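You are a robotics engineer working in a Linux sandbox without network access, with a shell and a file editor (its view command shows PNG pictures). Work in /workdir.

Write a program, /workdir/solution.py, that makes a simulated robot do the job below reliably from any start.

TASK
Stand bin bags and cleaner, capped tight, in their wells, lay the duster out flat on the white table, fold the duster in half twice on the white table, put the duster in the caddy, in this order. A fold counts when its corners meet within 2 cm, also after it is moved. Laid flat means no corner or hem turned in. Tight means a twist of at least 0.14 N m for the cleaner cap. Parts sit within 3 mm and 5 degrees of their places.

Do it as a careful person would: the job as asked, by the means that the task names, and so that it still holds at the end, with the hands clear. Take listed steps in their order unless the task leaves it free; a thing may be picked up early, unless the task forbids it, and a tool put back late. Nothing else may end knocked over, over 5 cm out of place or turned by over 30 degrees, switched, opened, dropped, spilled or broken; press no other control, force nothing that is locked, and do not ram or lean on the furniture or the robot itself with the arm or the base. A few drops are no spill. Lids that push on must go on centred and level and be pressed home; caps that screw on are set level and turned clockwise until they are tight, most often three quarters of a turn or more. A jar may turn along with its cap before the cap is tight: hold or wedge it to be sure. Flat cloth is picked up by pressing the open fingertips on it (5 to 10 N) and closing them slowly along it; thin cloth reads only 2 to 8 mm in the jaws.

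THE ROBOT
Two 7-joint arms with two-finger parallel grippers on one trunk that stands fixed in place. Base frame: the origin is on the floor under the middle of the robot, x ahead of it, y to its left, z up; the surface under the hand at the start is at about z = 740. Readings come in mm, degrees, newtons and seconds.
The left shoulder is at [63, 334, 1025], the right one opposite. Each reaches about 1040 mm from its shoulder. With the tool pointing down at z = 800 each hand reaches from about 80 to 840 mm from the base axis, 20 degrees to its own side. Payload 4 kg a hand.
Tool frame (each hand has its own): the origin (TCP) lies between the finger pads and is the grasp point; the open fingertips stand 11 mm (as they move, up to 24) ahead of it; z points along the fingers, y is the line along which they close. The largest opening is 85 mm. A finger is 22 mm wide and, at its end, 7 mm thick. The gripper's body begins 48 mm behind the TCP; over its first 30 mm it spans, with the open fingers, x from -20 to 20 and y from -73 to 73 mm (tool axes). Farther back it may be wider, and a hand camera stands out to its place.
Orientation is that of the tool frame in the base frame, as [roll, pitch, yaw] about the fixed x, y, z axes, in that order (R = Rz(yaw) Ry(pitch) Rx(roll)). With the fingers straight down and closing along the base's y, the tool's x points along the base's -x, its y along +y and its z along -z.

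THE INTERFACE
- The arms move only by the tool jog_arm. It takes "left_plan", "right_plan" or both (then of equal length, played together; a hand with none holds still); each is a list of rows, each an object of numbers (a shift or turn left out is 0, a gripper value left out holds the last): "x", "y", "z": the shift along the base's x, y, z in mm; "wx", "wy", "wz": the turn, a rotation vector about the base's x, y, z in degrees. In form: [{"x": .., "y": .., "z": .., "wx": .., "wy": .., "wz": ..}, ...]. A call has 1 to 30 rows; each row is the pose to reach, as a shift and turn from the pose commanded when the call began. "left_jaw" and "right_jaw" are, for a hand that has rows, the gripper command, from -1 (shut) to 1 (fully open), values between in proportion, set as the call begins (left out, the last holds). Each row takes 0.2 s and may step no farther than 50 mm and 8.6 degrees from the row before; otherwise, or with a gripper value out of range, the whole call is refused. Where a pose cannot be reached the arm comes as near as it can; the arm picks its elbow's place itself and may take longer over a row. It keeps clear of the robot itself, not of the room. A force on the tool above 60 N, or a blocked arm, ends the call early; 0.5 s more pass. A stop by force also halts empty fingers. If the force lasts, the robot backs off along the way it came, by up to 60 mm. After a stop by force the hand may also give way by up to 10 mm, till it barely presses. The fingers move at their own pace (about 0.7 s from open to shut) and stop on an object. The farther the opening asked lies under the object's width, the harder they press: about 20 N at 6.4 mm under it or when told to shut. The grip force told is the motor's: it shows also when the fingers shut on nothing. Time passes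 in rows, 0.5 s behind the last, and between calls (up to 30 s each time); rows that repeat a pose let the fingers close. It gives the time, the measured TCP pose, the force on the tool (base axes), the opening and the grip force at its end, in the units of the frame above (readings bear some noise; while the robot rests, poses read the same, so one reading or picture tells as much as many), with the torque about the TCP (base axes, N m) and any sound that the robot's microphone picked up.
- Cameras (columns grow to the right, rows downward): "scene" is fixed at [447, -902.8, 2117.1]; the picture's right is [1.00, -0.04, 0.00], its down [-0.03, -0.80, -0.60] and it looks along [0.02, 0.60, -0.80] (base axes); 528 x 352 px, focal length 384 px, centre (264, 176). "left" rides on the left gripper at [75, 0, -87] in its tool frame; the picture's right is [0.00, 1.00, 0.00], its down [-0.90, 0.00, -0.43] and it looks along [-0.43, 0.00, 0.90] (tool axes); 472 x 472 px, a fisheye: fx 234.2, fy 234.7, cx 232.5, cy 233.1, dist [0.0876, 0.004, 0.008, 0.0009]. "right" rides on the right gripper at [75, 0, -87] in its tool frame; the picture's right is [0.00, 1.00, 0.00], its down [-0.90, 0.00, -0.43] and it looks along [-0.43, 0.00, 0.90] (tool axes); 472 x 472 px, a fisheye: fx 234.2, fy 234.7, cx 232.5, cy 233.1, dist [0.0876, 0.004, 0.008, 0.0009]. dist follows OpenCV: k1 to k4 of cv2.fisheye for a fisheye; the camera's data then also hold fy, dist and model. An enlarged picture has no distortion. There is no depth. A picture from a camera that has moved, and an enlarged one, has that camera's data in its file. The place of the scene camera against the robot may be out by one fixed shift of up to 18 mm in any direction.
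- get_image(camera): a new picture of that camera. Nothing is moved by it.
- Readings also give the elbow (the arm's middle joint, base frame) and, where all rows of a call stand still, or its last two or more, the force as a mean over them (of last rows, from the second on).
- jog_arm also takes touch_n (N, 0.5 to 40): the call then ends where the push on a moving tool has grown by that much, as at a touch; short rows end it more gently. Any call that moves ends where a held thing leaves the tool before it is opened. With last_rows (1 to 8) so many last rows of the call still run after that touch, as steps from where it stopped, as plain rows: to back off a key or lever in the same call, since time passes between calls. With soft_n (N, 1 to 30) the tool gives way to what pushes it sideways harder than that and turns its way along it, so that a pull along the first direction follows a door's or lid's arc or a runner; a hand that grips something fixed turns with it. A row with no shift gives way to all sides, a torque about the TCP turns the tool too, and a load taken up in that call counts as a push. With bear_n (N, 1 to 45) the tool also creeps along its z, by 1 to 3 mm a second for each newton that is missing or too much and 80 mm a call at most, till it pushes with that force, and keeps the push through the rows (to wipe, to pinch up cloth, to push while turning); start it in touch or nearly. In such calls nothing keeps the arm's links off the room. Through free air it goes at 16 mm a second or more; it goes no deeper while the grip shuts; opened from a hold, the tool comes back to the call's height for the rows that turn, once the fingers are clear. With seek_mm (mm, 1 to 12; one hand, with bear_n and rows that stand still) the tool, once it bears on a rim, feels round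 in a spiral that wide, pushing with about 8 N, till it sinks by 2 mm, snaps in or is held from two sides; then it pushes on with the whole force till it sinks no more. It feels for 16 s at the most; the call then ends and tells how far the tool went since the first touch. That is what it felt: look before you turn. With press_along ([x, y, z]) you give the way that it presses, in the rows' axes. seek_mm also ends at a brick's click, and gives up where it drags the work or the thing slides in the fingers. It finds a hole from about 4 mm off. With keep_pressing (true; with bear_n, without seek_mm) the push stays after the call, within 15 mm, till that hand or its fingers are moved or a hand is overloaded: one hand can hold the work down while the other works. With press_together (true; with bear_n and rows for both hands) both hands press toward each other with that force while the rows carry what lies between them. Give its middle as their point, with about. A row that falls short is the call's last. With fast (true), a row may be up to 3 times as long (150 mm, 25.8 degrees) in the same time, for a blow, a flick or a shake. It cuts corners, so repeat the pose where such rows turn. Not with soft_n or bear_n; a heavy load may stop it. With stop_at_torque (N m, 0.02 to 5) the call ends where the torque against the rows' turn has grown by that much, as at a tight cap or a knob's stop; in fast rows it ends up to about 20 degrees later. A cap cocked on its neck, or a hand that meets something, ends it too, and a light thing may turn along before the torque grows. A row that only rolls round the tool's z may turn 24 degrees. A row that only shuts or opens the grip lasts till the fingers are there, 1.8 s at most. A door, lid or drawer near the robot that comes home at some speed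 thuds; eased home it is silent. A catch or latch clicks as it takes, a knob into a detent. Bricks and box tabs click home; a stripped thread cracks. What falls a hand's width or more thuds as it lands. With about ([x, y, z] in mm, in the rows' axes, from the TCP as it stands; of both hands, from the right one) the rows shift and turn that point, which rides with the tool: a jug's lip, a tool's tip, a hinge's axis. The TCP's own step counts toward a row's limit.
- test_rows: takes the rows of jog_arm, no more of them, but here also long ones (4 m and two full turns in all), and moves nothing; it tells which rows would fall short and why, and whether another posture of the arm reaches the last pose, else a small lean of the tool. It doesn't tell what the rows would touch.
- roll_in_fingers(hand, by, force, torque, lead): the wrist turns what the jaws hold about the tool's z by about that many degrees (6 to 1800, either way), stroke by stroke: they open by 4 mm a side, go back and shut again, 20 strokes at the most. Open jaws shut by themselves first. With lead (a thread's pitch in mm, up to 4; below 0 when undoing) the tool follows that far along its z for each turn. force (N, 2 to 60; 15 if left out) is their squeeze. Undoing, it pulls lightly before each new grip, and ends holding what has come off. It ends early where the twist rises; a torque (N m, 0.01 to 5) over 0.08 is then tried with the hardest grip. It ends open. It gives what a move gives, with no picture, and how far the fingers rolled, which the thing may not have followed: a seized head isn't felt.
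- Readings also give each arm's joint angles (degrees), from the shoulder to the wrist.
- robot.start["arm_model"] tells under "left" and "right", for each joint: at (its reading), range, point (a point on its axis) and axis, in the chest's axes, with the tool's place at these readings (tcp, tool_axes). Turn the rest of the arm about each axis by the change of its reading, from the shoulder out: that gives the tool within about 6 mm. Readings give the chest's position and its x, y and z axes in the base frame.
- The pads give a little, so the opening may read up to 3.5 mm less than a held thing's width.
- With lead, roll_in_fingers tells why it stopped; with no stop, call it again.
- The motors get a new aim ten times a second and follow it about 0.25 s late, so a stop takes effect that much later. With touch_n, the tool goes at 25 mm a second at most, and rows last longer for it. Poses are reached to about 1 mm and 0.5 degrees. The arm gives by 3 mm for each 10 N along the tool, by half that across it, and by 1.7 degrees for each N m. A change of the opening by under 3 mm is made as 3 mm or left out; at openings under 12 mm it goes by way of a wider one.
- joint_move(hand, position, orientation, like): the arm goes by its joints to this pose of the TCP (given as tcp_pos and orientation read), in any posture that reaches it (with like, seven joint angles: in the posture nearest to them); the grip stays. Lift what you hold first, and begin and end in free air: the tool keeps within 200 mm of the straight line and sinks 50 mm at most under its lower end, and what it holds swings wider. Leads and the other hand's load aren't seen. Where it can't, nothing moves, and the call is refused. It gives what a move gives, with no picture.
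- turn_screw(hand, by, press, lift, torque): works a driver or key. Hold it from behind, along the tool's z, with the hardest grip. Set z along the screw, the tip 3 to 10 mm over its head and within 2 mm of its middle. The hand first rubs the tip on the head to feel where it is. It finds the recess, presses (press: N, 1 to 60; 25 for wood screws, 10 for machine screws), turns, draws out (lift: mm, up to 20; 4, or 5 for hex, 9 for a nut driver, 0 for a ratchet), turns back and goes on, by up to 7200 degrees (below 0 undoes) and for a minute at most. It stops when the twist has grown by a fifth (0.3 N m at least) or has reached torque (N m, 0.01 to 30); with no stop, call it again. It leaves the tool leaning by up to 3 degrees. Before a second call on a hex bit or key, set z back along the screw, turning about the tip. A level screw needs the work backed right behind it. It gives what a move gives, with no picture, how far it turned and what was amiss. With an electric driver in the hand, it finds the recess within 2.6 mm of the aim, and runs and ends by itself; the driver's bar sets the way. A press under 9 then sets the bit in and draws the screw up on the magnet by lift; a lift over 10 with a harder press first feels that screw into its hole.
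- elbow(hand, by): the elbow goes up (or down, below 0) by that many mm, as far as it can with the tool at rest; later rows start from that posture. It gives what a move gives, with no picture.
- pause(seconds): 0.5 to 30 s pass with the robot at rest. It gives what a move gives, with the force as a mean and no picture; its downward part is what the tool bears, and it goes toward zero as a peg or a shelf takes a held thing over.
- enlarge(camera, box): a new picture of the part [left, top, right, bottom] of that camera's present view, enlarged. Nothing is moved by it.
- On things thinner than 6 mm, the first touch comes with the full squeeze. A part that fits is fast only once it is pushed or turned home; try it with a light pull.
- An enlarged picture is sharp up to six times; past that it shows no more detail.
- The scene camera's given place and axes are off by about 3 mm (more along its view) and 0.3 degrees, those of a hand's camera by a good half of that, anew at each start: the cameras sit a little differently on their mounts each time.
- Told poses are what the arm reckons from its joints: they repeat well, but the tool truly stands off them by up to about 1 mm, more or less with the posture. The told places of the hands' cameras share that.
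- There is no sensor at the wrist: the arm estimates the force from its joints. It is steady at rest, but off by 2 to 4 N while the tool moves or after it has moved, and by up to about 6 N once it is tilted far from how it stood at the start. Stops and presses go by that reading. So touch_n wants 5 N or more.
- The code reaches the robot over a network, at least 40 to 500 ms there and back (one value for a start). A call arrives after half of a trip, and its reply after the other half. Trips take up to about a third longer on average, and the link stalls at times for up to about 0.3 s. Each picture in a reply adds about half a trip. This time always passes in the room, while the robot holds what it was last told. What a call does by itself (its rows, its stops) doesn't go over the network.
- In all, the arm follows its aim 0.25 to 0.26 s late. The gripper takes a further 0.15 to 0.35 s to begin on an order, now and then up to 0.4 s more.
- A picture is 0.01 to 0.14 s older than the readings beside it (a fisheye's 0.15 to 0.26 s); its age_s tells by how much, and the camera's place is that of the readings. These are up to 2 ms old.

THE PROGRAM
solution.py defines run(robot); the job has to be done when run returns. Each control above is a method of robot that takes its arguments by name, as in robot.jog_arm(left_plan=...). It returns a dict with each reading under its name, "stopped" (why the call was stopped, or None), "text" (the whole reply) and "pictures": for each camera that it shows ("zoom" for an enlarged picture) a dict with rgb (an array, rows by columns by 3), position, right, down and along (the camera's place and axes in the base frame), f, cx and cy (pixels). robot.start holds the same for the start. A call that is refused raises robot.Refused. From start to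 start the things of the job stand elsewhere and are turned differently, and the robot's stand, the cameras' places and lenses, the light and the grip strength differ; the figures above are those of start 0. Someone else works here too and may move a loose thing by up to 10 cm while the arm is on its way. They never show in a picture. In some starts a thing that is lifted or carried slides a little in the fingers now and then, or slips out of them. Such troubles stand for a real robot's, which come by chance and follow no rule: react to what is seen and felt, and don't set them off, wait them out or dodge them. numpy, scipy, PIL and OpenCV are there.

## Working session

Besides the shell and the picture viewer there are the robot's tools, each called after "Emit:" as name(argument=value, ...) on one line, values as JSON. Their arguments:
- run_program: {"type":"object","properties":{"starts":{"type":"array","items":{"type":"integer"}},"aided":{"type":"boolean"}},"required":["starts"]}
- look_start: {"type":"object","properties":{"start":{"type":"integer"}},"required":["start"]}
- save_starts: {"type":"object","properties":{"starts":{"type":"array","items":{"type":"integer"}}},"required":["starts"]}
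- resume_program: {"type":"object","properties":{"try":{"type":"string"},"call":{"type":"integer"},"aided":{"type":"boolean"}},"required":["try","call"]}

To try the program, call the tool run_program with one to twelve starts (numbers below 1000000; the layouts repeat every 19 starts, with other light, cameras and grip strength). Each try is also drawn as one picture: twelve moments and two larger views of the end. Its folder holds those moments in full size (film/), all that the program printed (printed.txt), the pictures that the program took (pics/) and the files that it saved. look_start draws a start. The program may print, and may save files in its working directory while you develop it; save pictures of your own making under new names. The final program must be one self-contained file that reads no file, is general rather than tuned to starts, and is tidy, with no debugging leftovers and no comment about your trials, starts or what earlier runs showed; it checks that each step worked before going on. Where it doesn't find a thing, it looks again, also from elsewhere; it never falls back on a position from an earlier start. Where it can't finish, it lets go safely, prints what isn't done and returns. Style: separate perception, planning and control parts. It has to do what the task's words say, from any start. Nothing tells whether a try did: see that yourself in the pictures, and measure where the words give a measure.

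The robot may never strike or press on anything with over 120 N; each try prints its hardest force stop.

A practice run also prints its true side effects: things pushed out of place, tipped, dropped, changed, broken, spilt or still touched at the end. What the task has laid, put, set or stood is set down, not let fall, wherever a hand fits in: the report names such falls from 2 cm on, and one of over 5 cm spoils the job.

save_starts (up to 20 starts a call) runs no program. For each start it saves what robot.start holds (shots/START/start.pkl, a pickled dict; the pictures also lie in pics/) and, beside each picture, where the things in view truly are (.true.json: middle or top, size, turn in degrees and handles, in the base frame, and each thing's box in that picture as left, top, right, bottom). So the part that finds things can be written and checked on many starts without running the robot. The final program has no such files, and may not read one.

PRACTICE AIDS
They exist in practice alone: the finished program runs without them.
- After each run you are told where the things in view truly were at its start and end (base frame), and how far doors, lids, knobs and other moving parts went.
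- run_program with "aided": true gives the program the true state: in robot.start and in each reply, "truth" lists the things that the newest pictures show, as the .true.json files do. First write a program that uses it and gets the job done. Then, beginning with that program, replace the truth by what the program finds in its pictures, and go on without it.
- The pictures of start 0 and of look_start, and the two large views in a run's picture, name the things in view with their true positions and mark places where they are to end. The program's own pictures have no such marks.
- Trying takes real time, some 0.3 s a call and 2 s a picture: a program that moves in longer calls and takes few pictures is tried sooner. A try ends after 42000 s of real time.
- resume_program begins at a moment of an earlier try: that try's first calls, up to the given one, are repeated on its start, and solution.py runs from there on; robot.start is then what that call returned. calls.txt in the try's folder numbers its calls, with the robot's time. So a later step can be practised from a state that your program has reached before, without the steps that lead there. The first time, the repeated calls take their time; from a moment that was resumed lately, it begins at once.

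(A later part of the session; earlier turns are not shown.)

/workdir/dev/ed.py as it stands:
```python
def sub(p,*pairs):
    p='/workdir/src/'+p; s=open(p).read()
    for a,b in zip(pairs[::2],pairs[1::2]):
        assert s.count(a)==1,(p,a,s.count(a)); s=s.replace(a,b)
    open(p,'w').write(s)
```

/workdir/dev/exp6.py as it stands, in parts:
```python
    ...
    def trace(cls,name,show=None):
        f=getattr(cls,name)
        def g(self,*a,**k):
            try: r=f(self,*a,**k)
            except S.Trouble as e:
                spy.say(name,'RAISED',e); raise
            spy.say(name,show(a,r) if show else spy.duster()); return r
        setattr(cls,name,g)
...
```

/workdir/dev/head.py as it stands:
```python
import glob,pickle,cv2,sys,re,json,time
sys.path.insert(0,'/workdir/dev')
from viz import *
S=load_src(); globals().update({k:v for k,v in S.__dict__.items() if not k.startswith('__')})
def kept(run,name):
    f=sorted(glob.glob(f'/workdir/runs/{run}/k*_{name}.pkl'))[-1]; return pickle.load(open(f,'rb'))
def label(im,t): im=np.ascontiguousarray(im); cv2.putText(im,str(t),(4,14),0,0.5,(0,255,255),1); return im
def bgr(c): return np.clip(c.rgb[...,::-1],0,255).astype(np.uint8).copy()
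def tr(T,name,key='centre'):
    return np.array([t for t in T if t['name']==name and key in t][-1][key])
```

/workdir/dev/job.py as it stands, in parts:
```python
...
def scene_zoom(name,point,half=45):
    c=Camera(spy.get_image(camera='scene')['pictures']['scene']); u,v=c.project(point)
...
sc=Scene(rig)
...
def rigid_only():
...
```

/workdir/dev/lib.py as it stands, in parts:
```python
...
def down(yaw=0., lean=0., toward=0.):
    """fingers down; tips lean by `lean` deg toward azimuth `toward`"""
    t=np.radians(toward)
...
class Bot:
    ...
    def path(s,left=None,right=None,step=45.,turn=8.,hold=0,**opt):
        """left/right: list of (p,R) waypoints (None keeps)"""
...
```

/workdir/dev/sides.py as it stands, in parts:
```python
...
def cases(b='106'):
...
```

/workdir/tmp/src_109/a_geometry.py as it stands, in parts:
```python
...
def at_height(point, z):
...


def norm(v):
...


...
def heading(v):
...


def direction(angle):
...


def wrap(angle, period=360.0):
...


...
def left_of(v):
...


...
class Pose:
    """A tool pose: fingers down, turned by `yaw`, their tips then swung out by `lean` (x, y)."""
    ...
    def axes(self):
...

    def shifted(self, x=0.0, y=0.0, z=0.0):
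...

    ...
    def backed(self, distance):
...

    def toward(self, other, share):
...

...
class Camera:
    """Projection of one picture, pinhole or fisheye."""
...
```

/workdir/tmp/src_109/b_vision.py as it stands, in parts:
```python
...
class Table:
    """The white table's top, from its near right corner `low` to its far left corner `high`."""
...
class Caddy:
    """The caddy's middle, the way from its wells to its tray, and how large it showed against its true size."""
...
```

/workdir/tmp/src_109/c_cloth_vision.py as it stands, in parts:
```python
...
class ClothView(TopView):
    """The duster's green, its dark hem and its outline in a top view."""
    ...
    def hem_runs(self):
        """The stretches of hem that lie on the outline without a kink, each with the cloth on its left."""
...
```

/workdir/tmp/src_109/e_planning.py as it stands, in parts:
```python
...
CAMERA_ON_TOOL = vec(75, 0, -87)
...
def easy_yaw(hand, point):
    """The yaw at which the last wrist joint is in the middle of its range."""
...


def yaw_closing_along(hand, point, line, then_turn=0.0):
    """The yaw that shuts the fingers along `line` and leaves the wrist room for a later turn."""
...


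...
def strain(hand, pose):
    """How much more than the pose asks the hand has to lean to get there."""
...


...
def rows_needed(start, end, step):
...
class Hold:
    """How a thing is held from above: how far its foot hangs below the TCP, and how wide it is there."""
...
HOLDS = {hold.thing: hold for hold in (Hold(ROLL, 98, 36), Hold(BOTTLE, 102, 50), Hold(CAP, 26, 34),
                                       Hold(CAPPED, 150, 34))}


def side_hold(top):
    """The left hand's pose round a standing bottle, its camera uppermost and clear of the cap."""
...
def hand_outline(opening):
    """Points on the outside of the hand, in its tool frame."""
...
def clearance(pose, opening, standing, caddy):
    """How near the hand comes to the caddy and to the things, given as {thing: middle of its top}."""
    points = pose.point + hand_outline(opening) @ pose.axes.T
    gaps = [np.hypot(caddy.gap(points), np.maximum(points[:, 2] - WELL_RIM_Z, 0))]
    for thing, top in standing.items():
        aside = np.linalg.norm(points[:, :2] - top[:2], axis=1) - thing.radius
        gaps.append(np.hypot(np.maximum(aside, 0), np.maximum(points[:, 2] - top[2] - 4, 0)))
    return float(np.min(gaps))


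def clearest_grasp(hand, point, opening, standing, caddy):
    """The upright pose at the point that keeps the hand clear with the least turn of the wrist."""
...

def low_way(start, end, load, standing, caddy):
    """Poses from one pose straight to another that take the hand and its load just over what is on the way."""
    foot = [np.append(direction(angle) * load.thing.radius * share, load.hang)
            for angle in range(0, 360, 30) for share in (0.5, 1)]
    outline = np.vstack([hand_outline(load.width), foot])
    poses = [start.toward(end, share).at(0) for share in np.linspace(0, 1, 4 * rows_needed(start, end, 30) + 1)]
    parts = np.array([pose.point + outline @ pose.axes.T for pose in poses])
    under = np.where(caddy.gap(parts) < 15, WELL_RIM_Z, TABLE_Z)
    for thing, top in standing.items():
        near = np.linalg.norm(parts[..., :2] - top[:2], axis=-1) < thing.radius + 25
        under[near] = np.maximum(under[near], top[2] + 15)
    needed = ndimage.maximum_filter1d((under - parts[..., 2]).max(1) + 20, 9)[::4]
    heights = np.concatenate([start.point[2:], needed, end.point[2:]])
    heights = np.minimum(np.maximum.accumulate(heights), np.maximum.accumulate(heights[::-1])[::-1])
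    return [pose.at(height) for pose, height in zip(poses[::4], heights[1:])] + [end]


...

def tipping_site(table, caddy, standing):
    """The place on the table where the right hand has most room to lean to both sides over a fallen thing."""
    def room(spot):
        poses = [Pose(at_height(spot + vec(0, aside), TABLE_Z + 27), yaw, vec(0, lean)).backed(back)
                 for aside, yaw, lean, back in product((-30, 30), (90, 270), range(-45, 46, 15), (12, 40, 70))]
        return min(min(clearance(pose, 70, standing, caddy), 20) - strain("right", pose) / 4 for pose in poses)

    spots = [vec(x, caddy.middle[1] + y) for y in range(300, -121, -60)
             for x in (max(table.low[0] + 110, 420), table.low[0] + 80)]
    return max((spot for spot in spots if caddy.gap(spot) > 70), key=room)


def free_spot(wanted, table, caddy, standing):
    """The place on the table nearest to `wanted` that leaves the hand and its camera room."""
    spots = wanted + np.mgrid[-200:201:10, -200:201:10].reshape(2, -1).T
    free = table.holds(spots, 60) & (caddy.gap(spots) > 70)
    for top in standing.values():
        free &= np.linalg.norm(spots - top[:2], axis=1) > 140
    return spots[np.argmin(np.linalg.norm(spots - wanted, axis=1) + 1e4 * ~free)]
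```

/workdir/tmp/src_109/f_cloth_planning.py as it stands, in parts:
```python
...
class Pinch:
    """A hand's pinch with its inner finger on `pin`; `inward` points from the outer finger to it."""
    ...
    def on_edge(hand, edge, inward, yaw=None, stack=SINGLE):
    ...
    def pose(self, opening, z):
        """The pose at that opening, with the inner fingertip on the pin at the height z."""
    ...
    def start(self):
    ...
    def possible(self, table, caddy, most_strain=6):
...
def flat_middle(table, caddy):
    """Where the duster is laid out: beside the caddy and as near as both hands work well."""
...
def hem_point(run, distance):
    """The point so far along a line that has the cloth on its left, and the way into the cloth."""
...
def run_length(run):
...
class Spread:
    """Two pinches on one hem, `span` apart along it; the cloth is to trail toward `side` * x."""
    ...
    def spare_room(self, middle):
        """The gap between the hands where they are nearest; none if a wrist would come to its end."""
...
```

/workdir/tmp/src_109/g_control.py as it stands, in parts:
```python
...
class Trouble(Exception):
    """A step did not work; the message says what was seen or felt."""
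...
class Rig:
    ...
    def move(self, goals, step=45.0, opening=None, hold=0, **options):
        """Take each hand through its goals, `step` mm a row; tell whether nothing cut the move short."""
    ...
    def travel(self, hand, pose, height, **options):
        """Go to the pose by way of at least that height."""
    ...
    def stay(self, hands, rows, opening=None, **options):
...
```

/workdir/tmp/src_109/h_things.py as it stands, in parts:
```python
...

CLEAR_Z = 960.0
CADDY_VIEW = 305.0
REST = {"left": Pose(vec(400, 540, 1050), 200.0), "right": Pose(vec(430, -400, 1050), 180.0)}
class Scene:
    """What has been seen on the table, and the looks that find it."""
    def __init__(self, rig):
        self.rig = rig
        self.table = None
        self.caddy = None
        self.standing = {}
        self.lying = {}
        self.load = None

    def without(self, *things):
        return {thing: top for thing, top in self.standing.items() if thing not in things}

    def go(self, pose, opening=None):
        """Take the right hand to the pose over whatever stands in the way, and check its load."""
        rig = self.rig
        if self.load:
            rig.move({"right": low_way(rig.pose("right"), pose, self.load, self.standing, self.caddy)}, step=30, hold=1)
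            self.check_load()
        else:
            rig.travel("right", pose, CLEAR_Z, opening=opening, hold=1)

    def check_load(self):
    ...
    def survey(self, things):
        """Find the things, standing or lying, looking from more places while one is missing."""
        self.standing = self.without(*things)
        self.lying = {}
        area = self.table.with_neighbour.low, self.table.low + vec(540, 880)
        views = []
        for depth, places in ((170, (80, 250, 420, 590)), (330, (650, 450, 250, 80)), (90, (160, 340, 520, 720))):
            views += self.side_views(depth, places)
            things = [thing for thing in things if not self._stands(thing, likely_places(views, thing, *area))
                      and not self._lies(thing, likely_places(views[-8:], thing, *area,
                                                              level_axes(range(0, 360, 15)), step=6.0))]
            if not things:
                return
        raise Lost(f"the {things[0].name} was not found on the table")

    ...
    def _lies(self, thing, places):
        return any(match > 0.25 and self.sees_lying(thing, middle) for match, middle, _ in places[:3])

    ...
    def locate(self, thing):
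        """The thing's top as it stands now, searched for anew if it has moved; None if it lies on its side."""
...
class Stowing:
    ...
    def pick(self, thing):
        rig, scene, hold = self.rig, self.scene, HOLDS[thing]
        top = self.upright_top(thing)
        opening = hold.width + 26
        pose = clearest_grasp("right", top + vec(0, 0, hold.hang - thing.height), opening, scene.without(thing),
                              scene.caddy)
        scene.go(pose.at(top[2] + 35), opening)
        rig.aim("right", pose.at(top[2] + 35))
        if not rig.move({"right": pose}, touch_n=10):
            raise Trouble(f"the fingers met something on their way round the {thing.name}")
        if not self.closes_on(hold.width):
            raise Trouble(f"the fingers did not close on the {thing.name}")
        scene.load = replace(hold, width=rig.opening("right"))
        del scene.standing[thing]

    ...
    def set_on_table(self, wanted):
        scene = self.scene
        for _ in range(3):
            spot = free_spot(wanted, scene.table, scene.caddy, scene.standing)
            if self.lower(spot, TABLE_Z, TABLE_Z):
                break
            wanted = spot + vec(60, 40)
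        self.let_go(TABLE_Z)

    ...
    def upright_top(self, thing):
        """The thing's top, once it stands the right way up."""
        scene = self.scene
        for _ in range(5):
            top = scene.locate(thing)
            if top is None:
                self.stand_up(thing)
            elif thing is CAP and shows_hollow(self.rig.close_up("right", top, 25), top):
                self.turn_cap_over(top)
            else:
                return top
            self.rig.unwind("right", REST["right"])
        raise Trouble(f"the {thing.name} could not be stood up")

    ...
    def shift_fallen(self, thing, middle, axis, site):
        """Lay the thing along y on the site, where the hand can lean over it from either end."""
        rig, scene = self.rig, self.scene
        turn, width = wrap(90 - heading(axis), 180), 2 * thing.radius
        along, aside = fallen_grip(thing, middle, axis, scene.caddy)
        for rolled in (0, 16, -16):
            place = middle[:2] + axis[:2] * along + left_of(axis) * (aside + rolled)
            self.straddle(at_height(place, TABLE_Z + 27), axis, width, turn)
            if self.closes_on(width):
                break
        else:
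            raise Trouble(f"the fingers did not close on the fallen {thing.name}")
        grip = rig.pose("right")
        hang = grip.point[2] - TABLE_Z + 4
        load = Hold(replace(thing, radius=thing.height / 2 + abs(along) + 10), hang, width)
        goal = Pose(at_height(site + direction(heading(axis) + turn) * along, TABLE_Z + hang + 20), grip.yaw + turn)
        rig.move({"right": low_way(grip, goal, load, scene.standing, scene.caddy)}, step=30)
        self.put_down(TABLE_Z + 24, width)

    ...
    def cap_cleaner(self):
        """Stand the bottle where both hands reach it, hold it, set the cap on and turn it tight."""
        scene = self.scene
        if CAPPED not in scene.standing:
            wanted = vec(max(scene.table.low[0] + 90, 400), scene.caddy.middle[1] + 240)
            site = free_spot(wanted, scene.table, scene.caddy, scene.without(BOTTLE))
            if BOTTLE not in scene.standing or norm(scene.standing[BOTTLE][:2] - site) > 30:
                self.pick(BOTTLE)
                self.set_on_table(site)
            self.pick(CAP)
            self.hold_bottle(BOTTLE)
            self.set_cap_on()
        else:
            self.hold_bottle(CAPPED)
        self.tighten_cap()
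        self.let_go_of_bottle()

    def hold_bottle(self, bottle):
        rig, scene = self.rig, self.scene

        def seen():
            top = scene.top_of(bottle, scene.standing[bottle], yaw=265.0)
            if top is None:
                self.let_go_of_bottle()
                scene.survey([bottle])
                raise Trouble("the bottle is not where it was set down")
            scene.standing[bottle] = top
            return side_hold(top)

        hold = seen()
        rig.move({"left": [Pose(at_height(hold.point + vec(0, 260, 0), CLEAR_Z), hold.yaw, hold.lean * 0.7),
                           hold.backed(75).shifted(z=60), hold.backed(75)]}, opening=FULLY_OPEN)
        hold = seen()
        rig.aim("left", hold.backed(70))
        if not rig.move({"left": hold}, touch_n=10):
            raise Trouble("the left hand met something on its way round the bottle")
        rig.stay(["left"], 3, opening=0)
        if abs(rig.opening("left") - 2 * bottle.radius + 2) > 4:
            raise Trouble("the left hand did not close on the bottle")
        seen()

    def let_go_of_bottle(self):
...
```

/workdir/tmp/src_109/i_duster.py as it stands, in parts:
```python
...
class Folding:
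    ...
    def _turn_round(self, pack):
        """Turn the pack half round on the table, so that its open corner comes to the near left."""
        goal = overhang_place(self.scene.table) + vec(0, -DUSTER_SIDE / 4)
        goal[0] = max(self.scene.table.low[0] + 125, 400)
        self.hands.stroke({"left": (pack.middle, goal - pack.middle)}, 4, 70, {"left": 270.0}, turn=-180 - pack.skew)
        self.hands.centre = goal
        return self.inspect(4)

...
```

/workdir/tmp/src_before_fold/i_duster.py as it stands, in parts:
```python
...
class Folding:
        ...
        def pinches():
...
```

View /workdir/tmp/s.png

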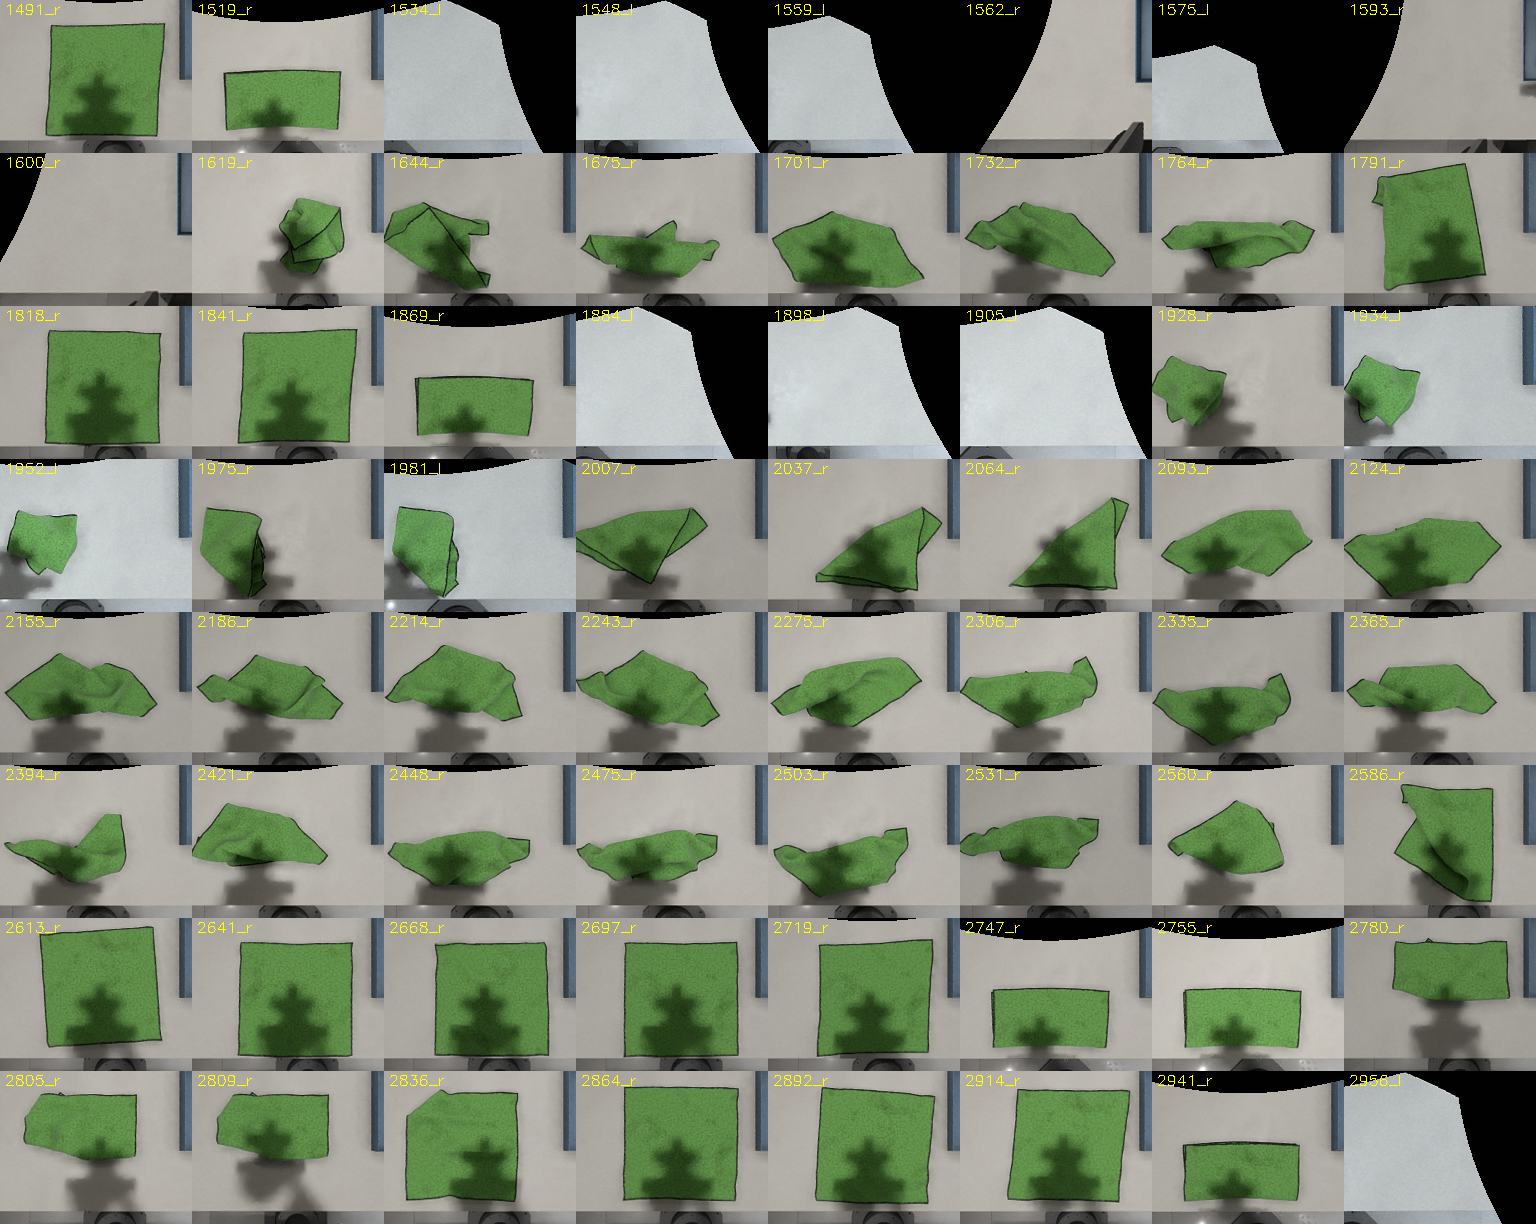

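```bash
cd /workdir; cat > tmp/why.py <<'E'
import sys; sys.path.insert(0,'dev')
from head import *
table=Table(vec(350,-510),vec(930,690)); caddy=Caddy(vec(620,-221),vec(0,1),1.)
middle=flat_middle(table,caddy)
for f in sorted(glob.glob('runs/108_start1710/k*_look.pkl'))[5:14]:
    k=pickle.load(open(f,'rb')); cams,*r=k['obj']; v=ClothView([Camera(c) for c in cams],*r)
    print(f[-14:])
    for run in v.hem_runs():
        span=run_length(run)-48
        if span<120: continue
        ends=[hem_point(run,24),hem_point(run,run_length(run)-24)]
        print('  run',run_length(run),ends[0][0].round(),ends[1][0].round())
        for side,*flips in product((1,-1),(0,180,-180),(0,180,-180)):
            s=Spread({h:Pinch.on_edge(h,*e,yaw_closing_along(h,*e)+fl) for h,e,fl in zip(HANDS,ends[::side],flips)},span,side)
            room=s.spare_room(middle)
            if abs(s.turn)<95 and room!=0 and room>-10: print('     side',side,flips,'chord',round(norm(s.chord)),'room',round(room),'turn',round(s.turn),[(bool(p.possible(table,caddy)),round(p.yaw-easy_yaw(h,p.pin)),round(strain(h,p.start))) for h,p in s.pinches.items()])
E
python3 tmp/why.py
```

```text
/k320_look.pkl
  run 198.0 [480.  41.] [572. 154.]
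     side -1 [180, -180] chord 120 room 10 turn 41 [(True, 96, 0), (False, -184, 0)]
  run 176.0 [583. 293.] [509. 395.]
     side -1 [180, -180] chord 113 room 3 turn -36 [(True, 127, 0), (False, -117, 14)]
/k352_look.pkl
  run 182.0 [468. 382.] [377. 284.]
     side 1 [0, -180] chord 129 room 19 turn 43 [(True, 45, 0), (False, -185, 0)]
/k384_look.pkl
  run 188.0 [512.   7.] [606. 109.]
     side -1 [0, -180] chord 122 room 12 turn 44 [(True, 89, 0), (False, -177, 0)]
  run 184.0 [499. 378.] [395. 292.]
     side 1 [0, -180] chord 132 room 22 turn 50 [(True, 34, 0), (False, -198, 0)]
/k416_look.pkl
  run 186.0 [479. 373.] [385. 271.]
     side 1 [0, -180] chord 138 room 28 turn 43 [(True, 43, 0), (False, -194, 0)]
/k448_look.pkl
  run 192.0 [594. 277.] [497. 380.]
     side -1 [180, -180] chord 130 room 20 turn -43 [(True, 140, 0), (False, -102, 13)]
  run 176.0 [496.  10.] [576. 108.]
     side -1 [0, -180] chord 115 room 5 turn 39 [(True, 84, 0), (False, -178, 0)]
/k479_look.pkl
  run 182.0 [502. 387.] [405. 297.]
     side 1 [0, -180] chord 126 room 16 turn 47 [(True, 39, 0), (False, -186, 0)]
/k511_look.pkl
  run 186.0 [476.  13.] [576. 108.]
     side -1 [0, -180] chord 134 room 24 turn 46 [(True, 69, 0), (False, -180, 0)]
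  run 176.0 [581. 274.] [505. 376.]
     side -1 [180, -180] chord 127 room 17 turn -37 [(True, 127, 0), (False, -102, 11)]
/k540_look.pkl
  run 182.0 [615. 273.] [513. 360.]
     side -1 [180, 0] chord 131 room 21 turn -49 [(True, 144, 0), (False, -87, 15)]
/k572_look.pkl
```

```bash
cd /workdir; cat > tmp/e.py <<'E'
import sys; sys.path.insert(0,'dev')
from ed import sub
sub('e_planning.py',
'''    """How near the hand comes to the caddy and to the things, given as {thing: middle of its top}."""
''','''    """How near the hand comes to the caddy and to the things, {thing: middle of its top}; below 0 it meets one."""
''',
'''        gaps.append(np.hypot(np.maximum(aside, 0), np.maximum(points[:, 2] - top[2] - 4, 0)))
''','''        gaps.append(np.maximum(aside, points[:, 2] - top[2]) - 4)
''')
s=open('src/e_planning.py').read()
a=s.index('def low_way('); b=s.index('def tipping_site(')
s=s[:a]+'''def least_heights(poses, outline, margin, standing, caddy):
    """For poses at height 0, how high the TCP must be for the outline to pass over what is within `margin` of it."""
    parts = np.array([pose.point + outline @ pose.axes.T for pose in poses])
    under = np.where(caddy.gap(parts) < margin, WELL_RIM_Z, TABLE_Z)
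    for thing, top in standing.items():
        near = np.linalg.norm(parts[..., :2] - top[:2], axis=-1) < thing.radius + margin
        under[near] = np.maximum(under[near], top[2] + margin - 10)
    return (under - parts[..., 2]).max(1) + 20


def low_way(stops, load, standing, caddy):
    """Poses from stop to stop that take the hand and its load just over what is on the way."""
    foot = np.array([np.append(direction(angle) * load.thing.radius * share, load.hang)
                     for angle in range(0, 360, 30) for share in (0.5, 1)])
    poses = [start.toward(end, share).at(0) for start, end in zip(stops, stops[1:])
             for share in np.linspace(0, 1, 4 * rows_needed(start, end, 30), endpoint=False)] + [stops[-1].at(0)]
    least = np.maximum(least_heights(poses, hand_outline(load.width), 25, standing, caddy),
                       least_heights(poses, foot, 10, standing, caddy))
    heights = np.concatenate([stops[0].point[2:], ndimage.maximum_filter1d(least, 9)[::4], stops[-1].point[2:]])
    heights = np.minimum(np.maximum.accumulate(heights), np.maximum.accumulate(heights[::-1])[::-1])
    return [pose.at(height) for pose, height in zip(poses[::4], heights[1:])] + stops[-1:]


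def carrying_way(start, end, load, standing, table, caddy):
    """The straight way; or, to a place on the table, one round the caddy's near side if it lifts the load less."""
    def lift(pose):
        return pose.point[2] - load.hang - TABLE_Z

    lanes = table.low[0] + np.arange(122, 49, -8) if lift(end) < 20 else ()
    detours = [[]] + [[pose.shifted(x - pose.point[0]) for pose in (start, end)] for x in lanes]
    return min((low_way([start, *detour, end], load, standing, caddy) for detour in detours),
               key=lambda way: sum(lift(pose) ** 2 for pose in way))


def fallen_grip(thing, middle, axis, standing, caddy):
    """How far along and aside of a lying thing's middle the hand has most room between the walls and the things."""
    def worth(grip):
        along, aside = grip
        swept = [middle[:2] + axis[:2] * (along + edge) + left_of(axis) * offset
                 for edge, side in product((-11, 11), (1, -1))
                 for offset in np.linspace(side * thing.radius, side * (thing.radius + 19) + aside, 12)]
        point = at_height(middle[:2] + axis[:2] * along + left_of(axis) * aside, FALLEN_GRIP_Z)
        gap = max(clearance(Pose(point, heading(axis) + flip), 2 * thing.radius + 24, standing, caddy)
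                  for flip in (0, 180))
        return np.minimum(caddy.room(swept), 3).mean() + min(gap, 0) / 10 - abs(along) / 400 - abs(aside) / 120

    return max(product(np.linspace(-0.3, 0.3, 5) * thing.height, (-10, -5, 0, 5, 10)), key=worth)


'''+s[b:]
open('src/e_planning.py','w').write(s)
sub('e_planning.py','''                                       Hold(CAPPED, 150, 34))}
''','''                                       Hold(CAPPED, 150, 34))}
FALLEN_GRIP_Z = TABLE_Z + 27
HAND_ROOM = 120.0
''','''top[:2], axis=1) > 140''','''top[:2], axis=1) > HAND_ROOM + 20''')
s=open('src/h_things.py').read()
s=s.replace('TABLE_Z + 27','FALLEN_GRIP_Z')
open('src/h_things.py','w').write(s)
sub('e_planning.py','vec(0, aside), TABLE_Z + 27)','vec(0, aside), FALLEN_GRIP_Z)')
sub('h_things.py',
'''CLEAR_Z = 960.0
''','''OVER_THINGS_Z, CLEAR_Z = 915.0, 960.0
''',
'''    def without(self, *things):
        return {thing: top for thing, top in self.standing.items() if thing not in things}
''','''    def obstacles(self, *excepted):
        """The tops of the things, {thing: middle of its top}; a fallen one counts as a disc as wide as it is long."""
        standing = {thing: top for thing, top in self.standing.items() if thing not in excepted}
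        return standing | {replace(thing, radius=math.hypot(thing.height / 2, thing.radius)):
                           middle + vec(0, 0, thing.radius) for thing, (middle, _) in self.lying.items()}
''',
'''        """Take the right hand to the pose over whatever stands in the way, and check its load."""
        rig = self.rig
        if self.load:
            rig.move({"right": low_way(rig.pose("right"), pose, self.load, self.standing, self.caddy)}, step=30, hold=1)
            self.check_load()
        else:
            rig.travel("right", pose, CLEAR_Z, opening=opening, hold=1)
''','''        """Take the right hand to the pose: with a load, low and checking it; empty, high and then gently down."""
        rig = self.rig
        if self.load:
            way = carrying_way(rig.pose("right"), pose, self.load, self.obstacles(), self.table, self.caddy)
            rig.move({"right": way}, step=30, hold=1)
            self.check_load()
        elif pose.point[2] > OVER_THINGS_Z - 5:
            rig.travel("right", pose, CLEAR_Z, opening=opening, hold=1)
        else:
            rig.travel("right", pose.at(OVER_THINGS_Z), CLEAR_Z, opening=opening, hold=1)
            rig.move({"right": pose}, touch_n=12, hold=1)
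            if rig.reading["stopped"]:
                raise Trouble("the hand met something on its way down")
''',
'''        if self.load:
            distance = max(distance, WELL_RIM_Z + 20 + self.load.hang - CAMERA_ON_TOOL[2] - target[2])
''','''        lowest = WELL_RIM_Z + 20 + self.load.hang if self.load else OVER_THINGS_Z
        distance = max(distance, lowest - CAMERA_ON_TOOL[2] - target[2])
''',
'''        self.standing = self.without(*things)
        self.lying = {}
''','''        self.lying = {}
        self.standing = self.obstacles(*things)
''',
'''        rig = self.rig
        rig.move({"right": rig.pose("right").at(CLEAR_Z)}, step=30)
        self.let_go_of_bottle()
''','''        rig, pose = self.rig, self.rig.pose("right")
        rig.move({"right": pose.shifted(z=15) if self.scene.load else pose.at(CLEAR_Z)}, step=30)
        self.let_go_of_bottle()
''',
'scene.without(thing),','scene.obstacles(thing),',
'free_spot(wanted, scene.table, scene.caddy, scene.standing)','free_spot(wanted, scene.table, scene.caddy, scene.obstacles())',
'''        for _ in range(5):
            top = scene.locate(thing)
            if top is None:
''','''        for _ in range(7):
            top = scene.locate(thing)
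            place, bottle = scene.lying[thing][0] if top is None else top, scene.standing.get(BOTTLE)
            if place[2] < WELL_RIM_Z and bottle is not None and norm((bottle - place)[:2]) < HAND_ROOM:
                self.place_bottle()
            elif top is None:
''',
'fallen_grip(thing, middle, axis, scene.caddy)','fallen_grip(thing, middle, axis, scene.standing, scene.caddy)',
'low_way(grip, goal, load,','low_way([grip, goal], load,',
'''        """Stand the bottle where both hands reach it, hold it, set the cap on and turn it tight."""
        scene = self.scene
        if CAPPED not in scene.standing:
            wanted = vec(max(scene.table.low[0] + 90, 400), scene.caddy.middle[1] + 240)
            site = free_spot(wanted, scene.table, scene.caddy, scene.without(BOTTLE))
            if BOTTLE not in scene.standing or norm(scene.standing[BOTTLE][:2] - site) > 30:
                self.pick(BOTTLE)
                self.set_on_table(site)
            self.pick(CAP)
''','''        """Hold the bottle, set the cap on and turn it tight."""
        scene = self.scene
        if CAPPED not in scene.standing:
            if CAP not in scene.standing:
                scene.locate(CAP)
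            self.place_bottle()
            self.pick(CAP)
''',
'''    def hold_bottle(self, bottle):
''','''    def place_bottle(self):
        """Stand the bottle where both hands reach it and where it leaves them room round the other things."""
        scene = self.scene
        wanted = vec(max(scene.table.low[0] + 90, 400), scene.caddy.middle[1] + 240)
        site = free_spot(wanted, scene.table, scene.caddy, scene.obstacles(BOTTLE))
        if BOTTLE not in scene.standing or norm(scene.standing[BOTTLE][:2] - site) > 20:
            self.pick(BOTTLE)
            self.set_on_table(site)

    def hold_bottle(self, bottle):
''')
E
python3 tmp/e.py; grep -n "without\|low_way" src/*.py dev/job.py; awk 'length>120' src/*.py
```

```text
src/c_cloth_vision.py:168:        """The stretches of hem that lie on the outline without a kink, each with the cloth on its left."""
src/e_planning.py:176:def low_way(stops, load, standing, caddy):
src/e_planning.py:196:    return min((low_way([start, *detour, end], load, standing, caddy) for detour in detours),
src/h_things.py:376:        rig.move({"right": low_way([grip, goal], load, scene.standing, scene.caddy)}, step=30)
dev/job.py:109:            left[0]-=1; now=rig.pose('right'); way=low_way(now,pose,sc.load,sc.standing,sc.caddy); s=rng.uniform(lo,hi); way=way[:max(1,round(s*len(way)))]; mid=way[-1]
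```

```bash
cd /workdir; sed -i 's/way=low_way(now,pose,sc.load,sc.standing,sc.caddy)/way=carrying_way(now,pose,sc.load,sc.obstacles(),sc.table,sc.caddy)/' dev/job.py; ls shots | tr '\n' ' '; cat > tmp/ways.py <<'E'
import sys; sys.path.insert(0,'dev')
from head import *
for n in range(19):
    T=[]
    for f in glob.glob(f'shots/{n}/pics/*.true.json'):
        j=json.load(open(f)); T+=j if isinstance(j,list) else j.get('things',[])
    try: b=tr(T,'cleaner bottle'); c=tr(T,'cleaner cap')
    except IndexError: print(n,'missing'); continue
    t=[x for x in T if x['name']=='white table'][0]; t=np.array(t.get('top',t.get('centre')))[:2]
    table=Table(t-TABLE_SIZE/2,t+TABLE_SIZE/2); caddy=Caddy(t+vec(-20,-310),vec(0,1),1.)
    st={CAP:at_height(c,761),ROLL:at_height(caddy.place(-56,-112),864)}
    wanted = vec(max(table.low[0] + 90, 400), caddy.middle[1] + 240); site=free_spot(wanted,table,caddy,st)
    p=clearest_grasp('right',at_height(b,842),76,st,caddy); t0=time.time()
    w=carrying_way(p,Pose(at_height(site,856),p.yaw),HOLDS[BOTTLE],st,table,caddy)
    print(n,table.low,'b',b[:2]-table.low,'c',c[:2]-table.low,'site',site-table.low,'yaw',p.yaw,'mid x',round(w[len(w)//2].point[0]-table.low[0]),[round(q.point[2]-842) for q in w],round(time.time()-t0,2))
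E
python3 tmp/ways.py
```

```text
0 1 10 11 12 13 14 15 16 17 18 2 3 4 5 6 7 8 9 0 [ 350. -510.] b [ 66. 119.] c [ 78. 395.] site [ 90. 540.] yaw 165.0 mid x 79 [20, 20, 20, 20, 20, 20, 20, 20, 41, 41, 41, 41, 41, 20, 20, 20, 14] 0.03
1 [ 250. -660.] b [ 86. 154.] c [ 78. 434.] site [160. 550.] yaw 150.0 mid x 122 [20, 20, 20, 20, 20, 20, 20, 20, 20, 20, 41, 41, 41, 41, 20, 20, 20, 20, 20, 14] 0.03
2 [ 250. -560.] b [102. 231.] c [109. 380.] site [150. 530.] yaw 180.0 mid x 50 [20, 20, 20, 20, 20, 20, 20, 20, 20, 20, 20, 20, 20, 20, 20, 20, 20, 14] 0.03
3 [ 200. -560.] b [106.  70.] c [ 72. 327.] site [200. 530.] yaw 150.0 mid x 122 [20, 20, 20, 20, 20, 20, 20, 20, 20, 41, 41, 41, 20, 20, 20, 20, 20, 20, 20, 20, 20, 14] 0.04
4 [ 400. -560.] b [ 41. 259.] c [ 79. 350.] site [ 90. 530.] yaw 180.0 mid x 114 [20, 20, 20, 20, 20, 41, 41, 41, 41, 20, 20, 20, 20, 20, 20, 14] 0.03
5 [ 350. -660.] b [ 88. 122.] c [ 60. 544.] site [200. 530.] yaw 150.0 mid x 114 [20, 20, 20, 20, 20, 20, 20, 20, 20, 20, 20, 20, 20, 20, 20, 20, 20, 20, 20, 14] 0.04
6 [ 400. -560.] b [ 65. 281.] c [214.  56.] site [ 90. 530.] yaw 180.0 mid x 79 [20, 20, 20, 20, 20, 20, 20, 20, 20, 20, 14] 0.02
7 [ 250. -660.] b [ 85. 242.] c [ 38. 469.] site [160. 540.] yaw 165.0 mid x 114 [20, 20, 20, 20, 20, 20, 20, 20, 20, 20, 20, 20, 20, 20, 14] 0.03
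8 [ 200. -560.] b [ 83. 536.] c [ 94. 209.] site [200. 530.] yaw 240.0 mid x 171 [20, 20, 20, 20, 20, 14] 0.01
9 [ 300. -660.] b [103.  81.] c [ 96. 192.] site [100. 530.] yaw 150.0 mid x 58 [20, 20, 20, 20, 41, 41, 41, 41, 20, 20, 20, 20, 20, 20, 20, 20, 20, 20, 20, 20, 14] 0.03
10 [ 200. -660.] b [ 84. 208.] c [ 78. 277.] site [200. 530.] yaw 150.0 mid x 114 [20, 20, 41, 41, 41, 41, 20, 20, 20, 20, 20, 20, 20, 20, 20, 20, 14] 0.03
11 [ 350. -610.] b [ 65. 180.] c [ 88. 262.] site [ 90. 530.] yaw 165.0 mid x 80 [20, 41, 41, 41, 41, 41, 20, 20, 20, 20, 20, 20, 20, 14] 0.03
12 [ 300. -510.] b [ 98. 166.] c [ 48. 496.] site [170. 570.] yaw 180.0 mid x 122 [20, 20, 20, 20, 20, 20, 20, 20, 20, 20, 20, 20, 20, 20, 20, 20, 20, 20, 14] 0.03
13 [ 300. -660.] b [ 80. 124.] c [ 92. 420.] site [100. 560.] yaw 150.0 mid x 50 [20, 20, 20, 20, 20, 20, 20, 20, 20, 20, 41, 41, 41, 41, 20, 20, 20, 20, 20, 14] 0.03
14 [ 350. -610.] b [ 42. 229.] c [ 79. 112.] site [ 90. 530.] yaw 165.0 mid x 68 [20, 20, 20, 20, 20, 20, 20, 20, 20, 20, 20, 20, 14] 0.03
15 [ 400. -560.] b [134.  90.] c [118. 536.] site [ 80. 400.] yaw 165.0 mid x 106 [20, 20, 20, 20, 20, 20, 20, 20, 20, 20, 20, 20, 20, 20, 14] 0.03
16 [ 400. -610.] b [ 55. 206.] c [ 69. 312.] site [ 90. 530.] yaw 165.0 mid x 122 [20, 20, 20, 20, 20, 20, 20, 20, 20, 20, 20, 20, 20, 20, 20, 20, 20, 14] 0.03
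17 [ 250. -560.] b [ 85. 258.] c [ 89. 187.] site [150. 530.] yaw 180.0 mid x 122 [20, 20, 20, 20, 20, 20, 20, 20, 20, 20, 20, 20, 20, 20, 14] 0.03
18 [ 300. -560.] b [ 92. 266.] c [63. 92.] site [100. 530.] yaw 180.0 mid x 96 [20, 20, 20, 20, 20, 20, 20, 20, 20, 20, 14] 0.02
```

```bash
cd /workdir; python3 - <<'E'
import sys; sys.path.insert(0,'dev')
from ed import sub
sub('e_planning.py','np.arange(122, 49, -8)','np.arange(122, 73, -8)')
sub('h_things.py','scene.table.low[0] + 90, 400','scene.table.low[0] + 125, 400')
E
cat >> dev/job.py <<'E'
def beside(cases):
    """rigid part with one thing let fall next to a standing one"""
    rng=np.random.default_rng(spy.no); case=cases[spy.no%len(cases)]; left=[1]; go=Scene.go
    target={'cap':CAP,'capup':CAP,'captray':CAP,'roll':ROLL,'lane':BOTTLE,'tray':CAPPED}[case]
    def t(self,pose,opening=None):
        if left[0] and sc.load and sc.load.thing is target:
            left[0]-=1; now=rig.pose('right'); hang=sc.load.hang; lift=22; a=22
            if case in('cap','capup'):
                w=direction(rng.uniform(-150,-30)); xy=sc.standing[BOTTLE][:2]+w*rng.uniform(75,100); d=left_of(w); a=60 if case=='cap' else 0; lift=150 if case=='cap' else 60
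                d=vec(1,0); now=replace(now,yaw=180+wrap(heading(w)+180-180) if case=='capup' else 180.)
            if case=='captray': xy=sc.caddy.place(rng.uniform(-60,-30),-35); d=vec(1,0); a=0; lift=70; now=replace(now,yaw=270.)
            if case=='roll':
                b=sc.standing[BOTTLE]; s=1 if b[1]<sc.table.low[1]+200 else -1; xy=vec(sc.table.low[0]+30,b[1]+s*70); d=vec(1,0); lift=50; now=replace(now,yaw=180.)
            if case=='lane': xy=sc.caddy.place(-141,-195); d=vec(0,1); lift=30
            if case=='tray': xy=sc.caddy.place(55,-36); d=vec(-1,0); lift=40
            mid=Pose(at_height(xy,TABLE_Z+hang+lift),now.yaw); go(self,mid)
            leaning=Pose(at_height(xy,TABLE_Z+lift),now.yaw,-d*a*(1 if target is not CAP else -1)).backed(hang)
            rig.move({'right':leaning},step=20)
            rig.stay(['right'],2,opening=sc.load.width+22); rig.move({'right':rig.pose('right').shifted(z=40)}); rig.stay(['right'],3,opening=0)
            spy.say('DROP',case,'at',mid.point.round()); scene_zoom('drop',at_height(mid.point,760),40)
            return self.check_load()
        return go(self,pose,opening)
    Scene.go=t
    trace(Scene,'sees_lying',lambda a,r:(a[0].name,a[1].round(),r,sc.lying.get(a[0])))
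    trace(Stowing,'place_bottle',lambda a,r:sc.standing[BOTTLE].round())
    rigid_only()
E
cat > tmp/trials.py <<'E'
exec(open('/workdir/dev/job.py').read())
if spy.no<1000: rigid_only()
else: beside(['cap','capup','roll','lane','tray','captray'])
E
python3 -c "
import sys; sys.path.insert(0,'dev')
from head import *"
```

```text
(no output)
```

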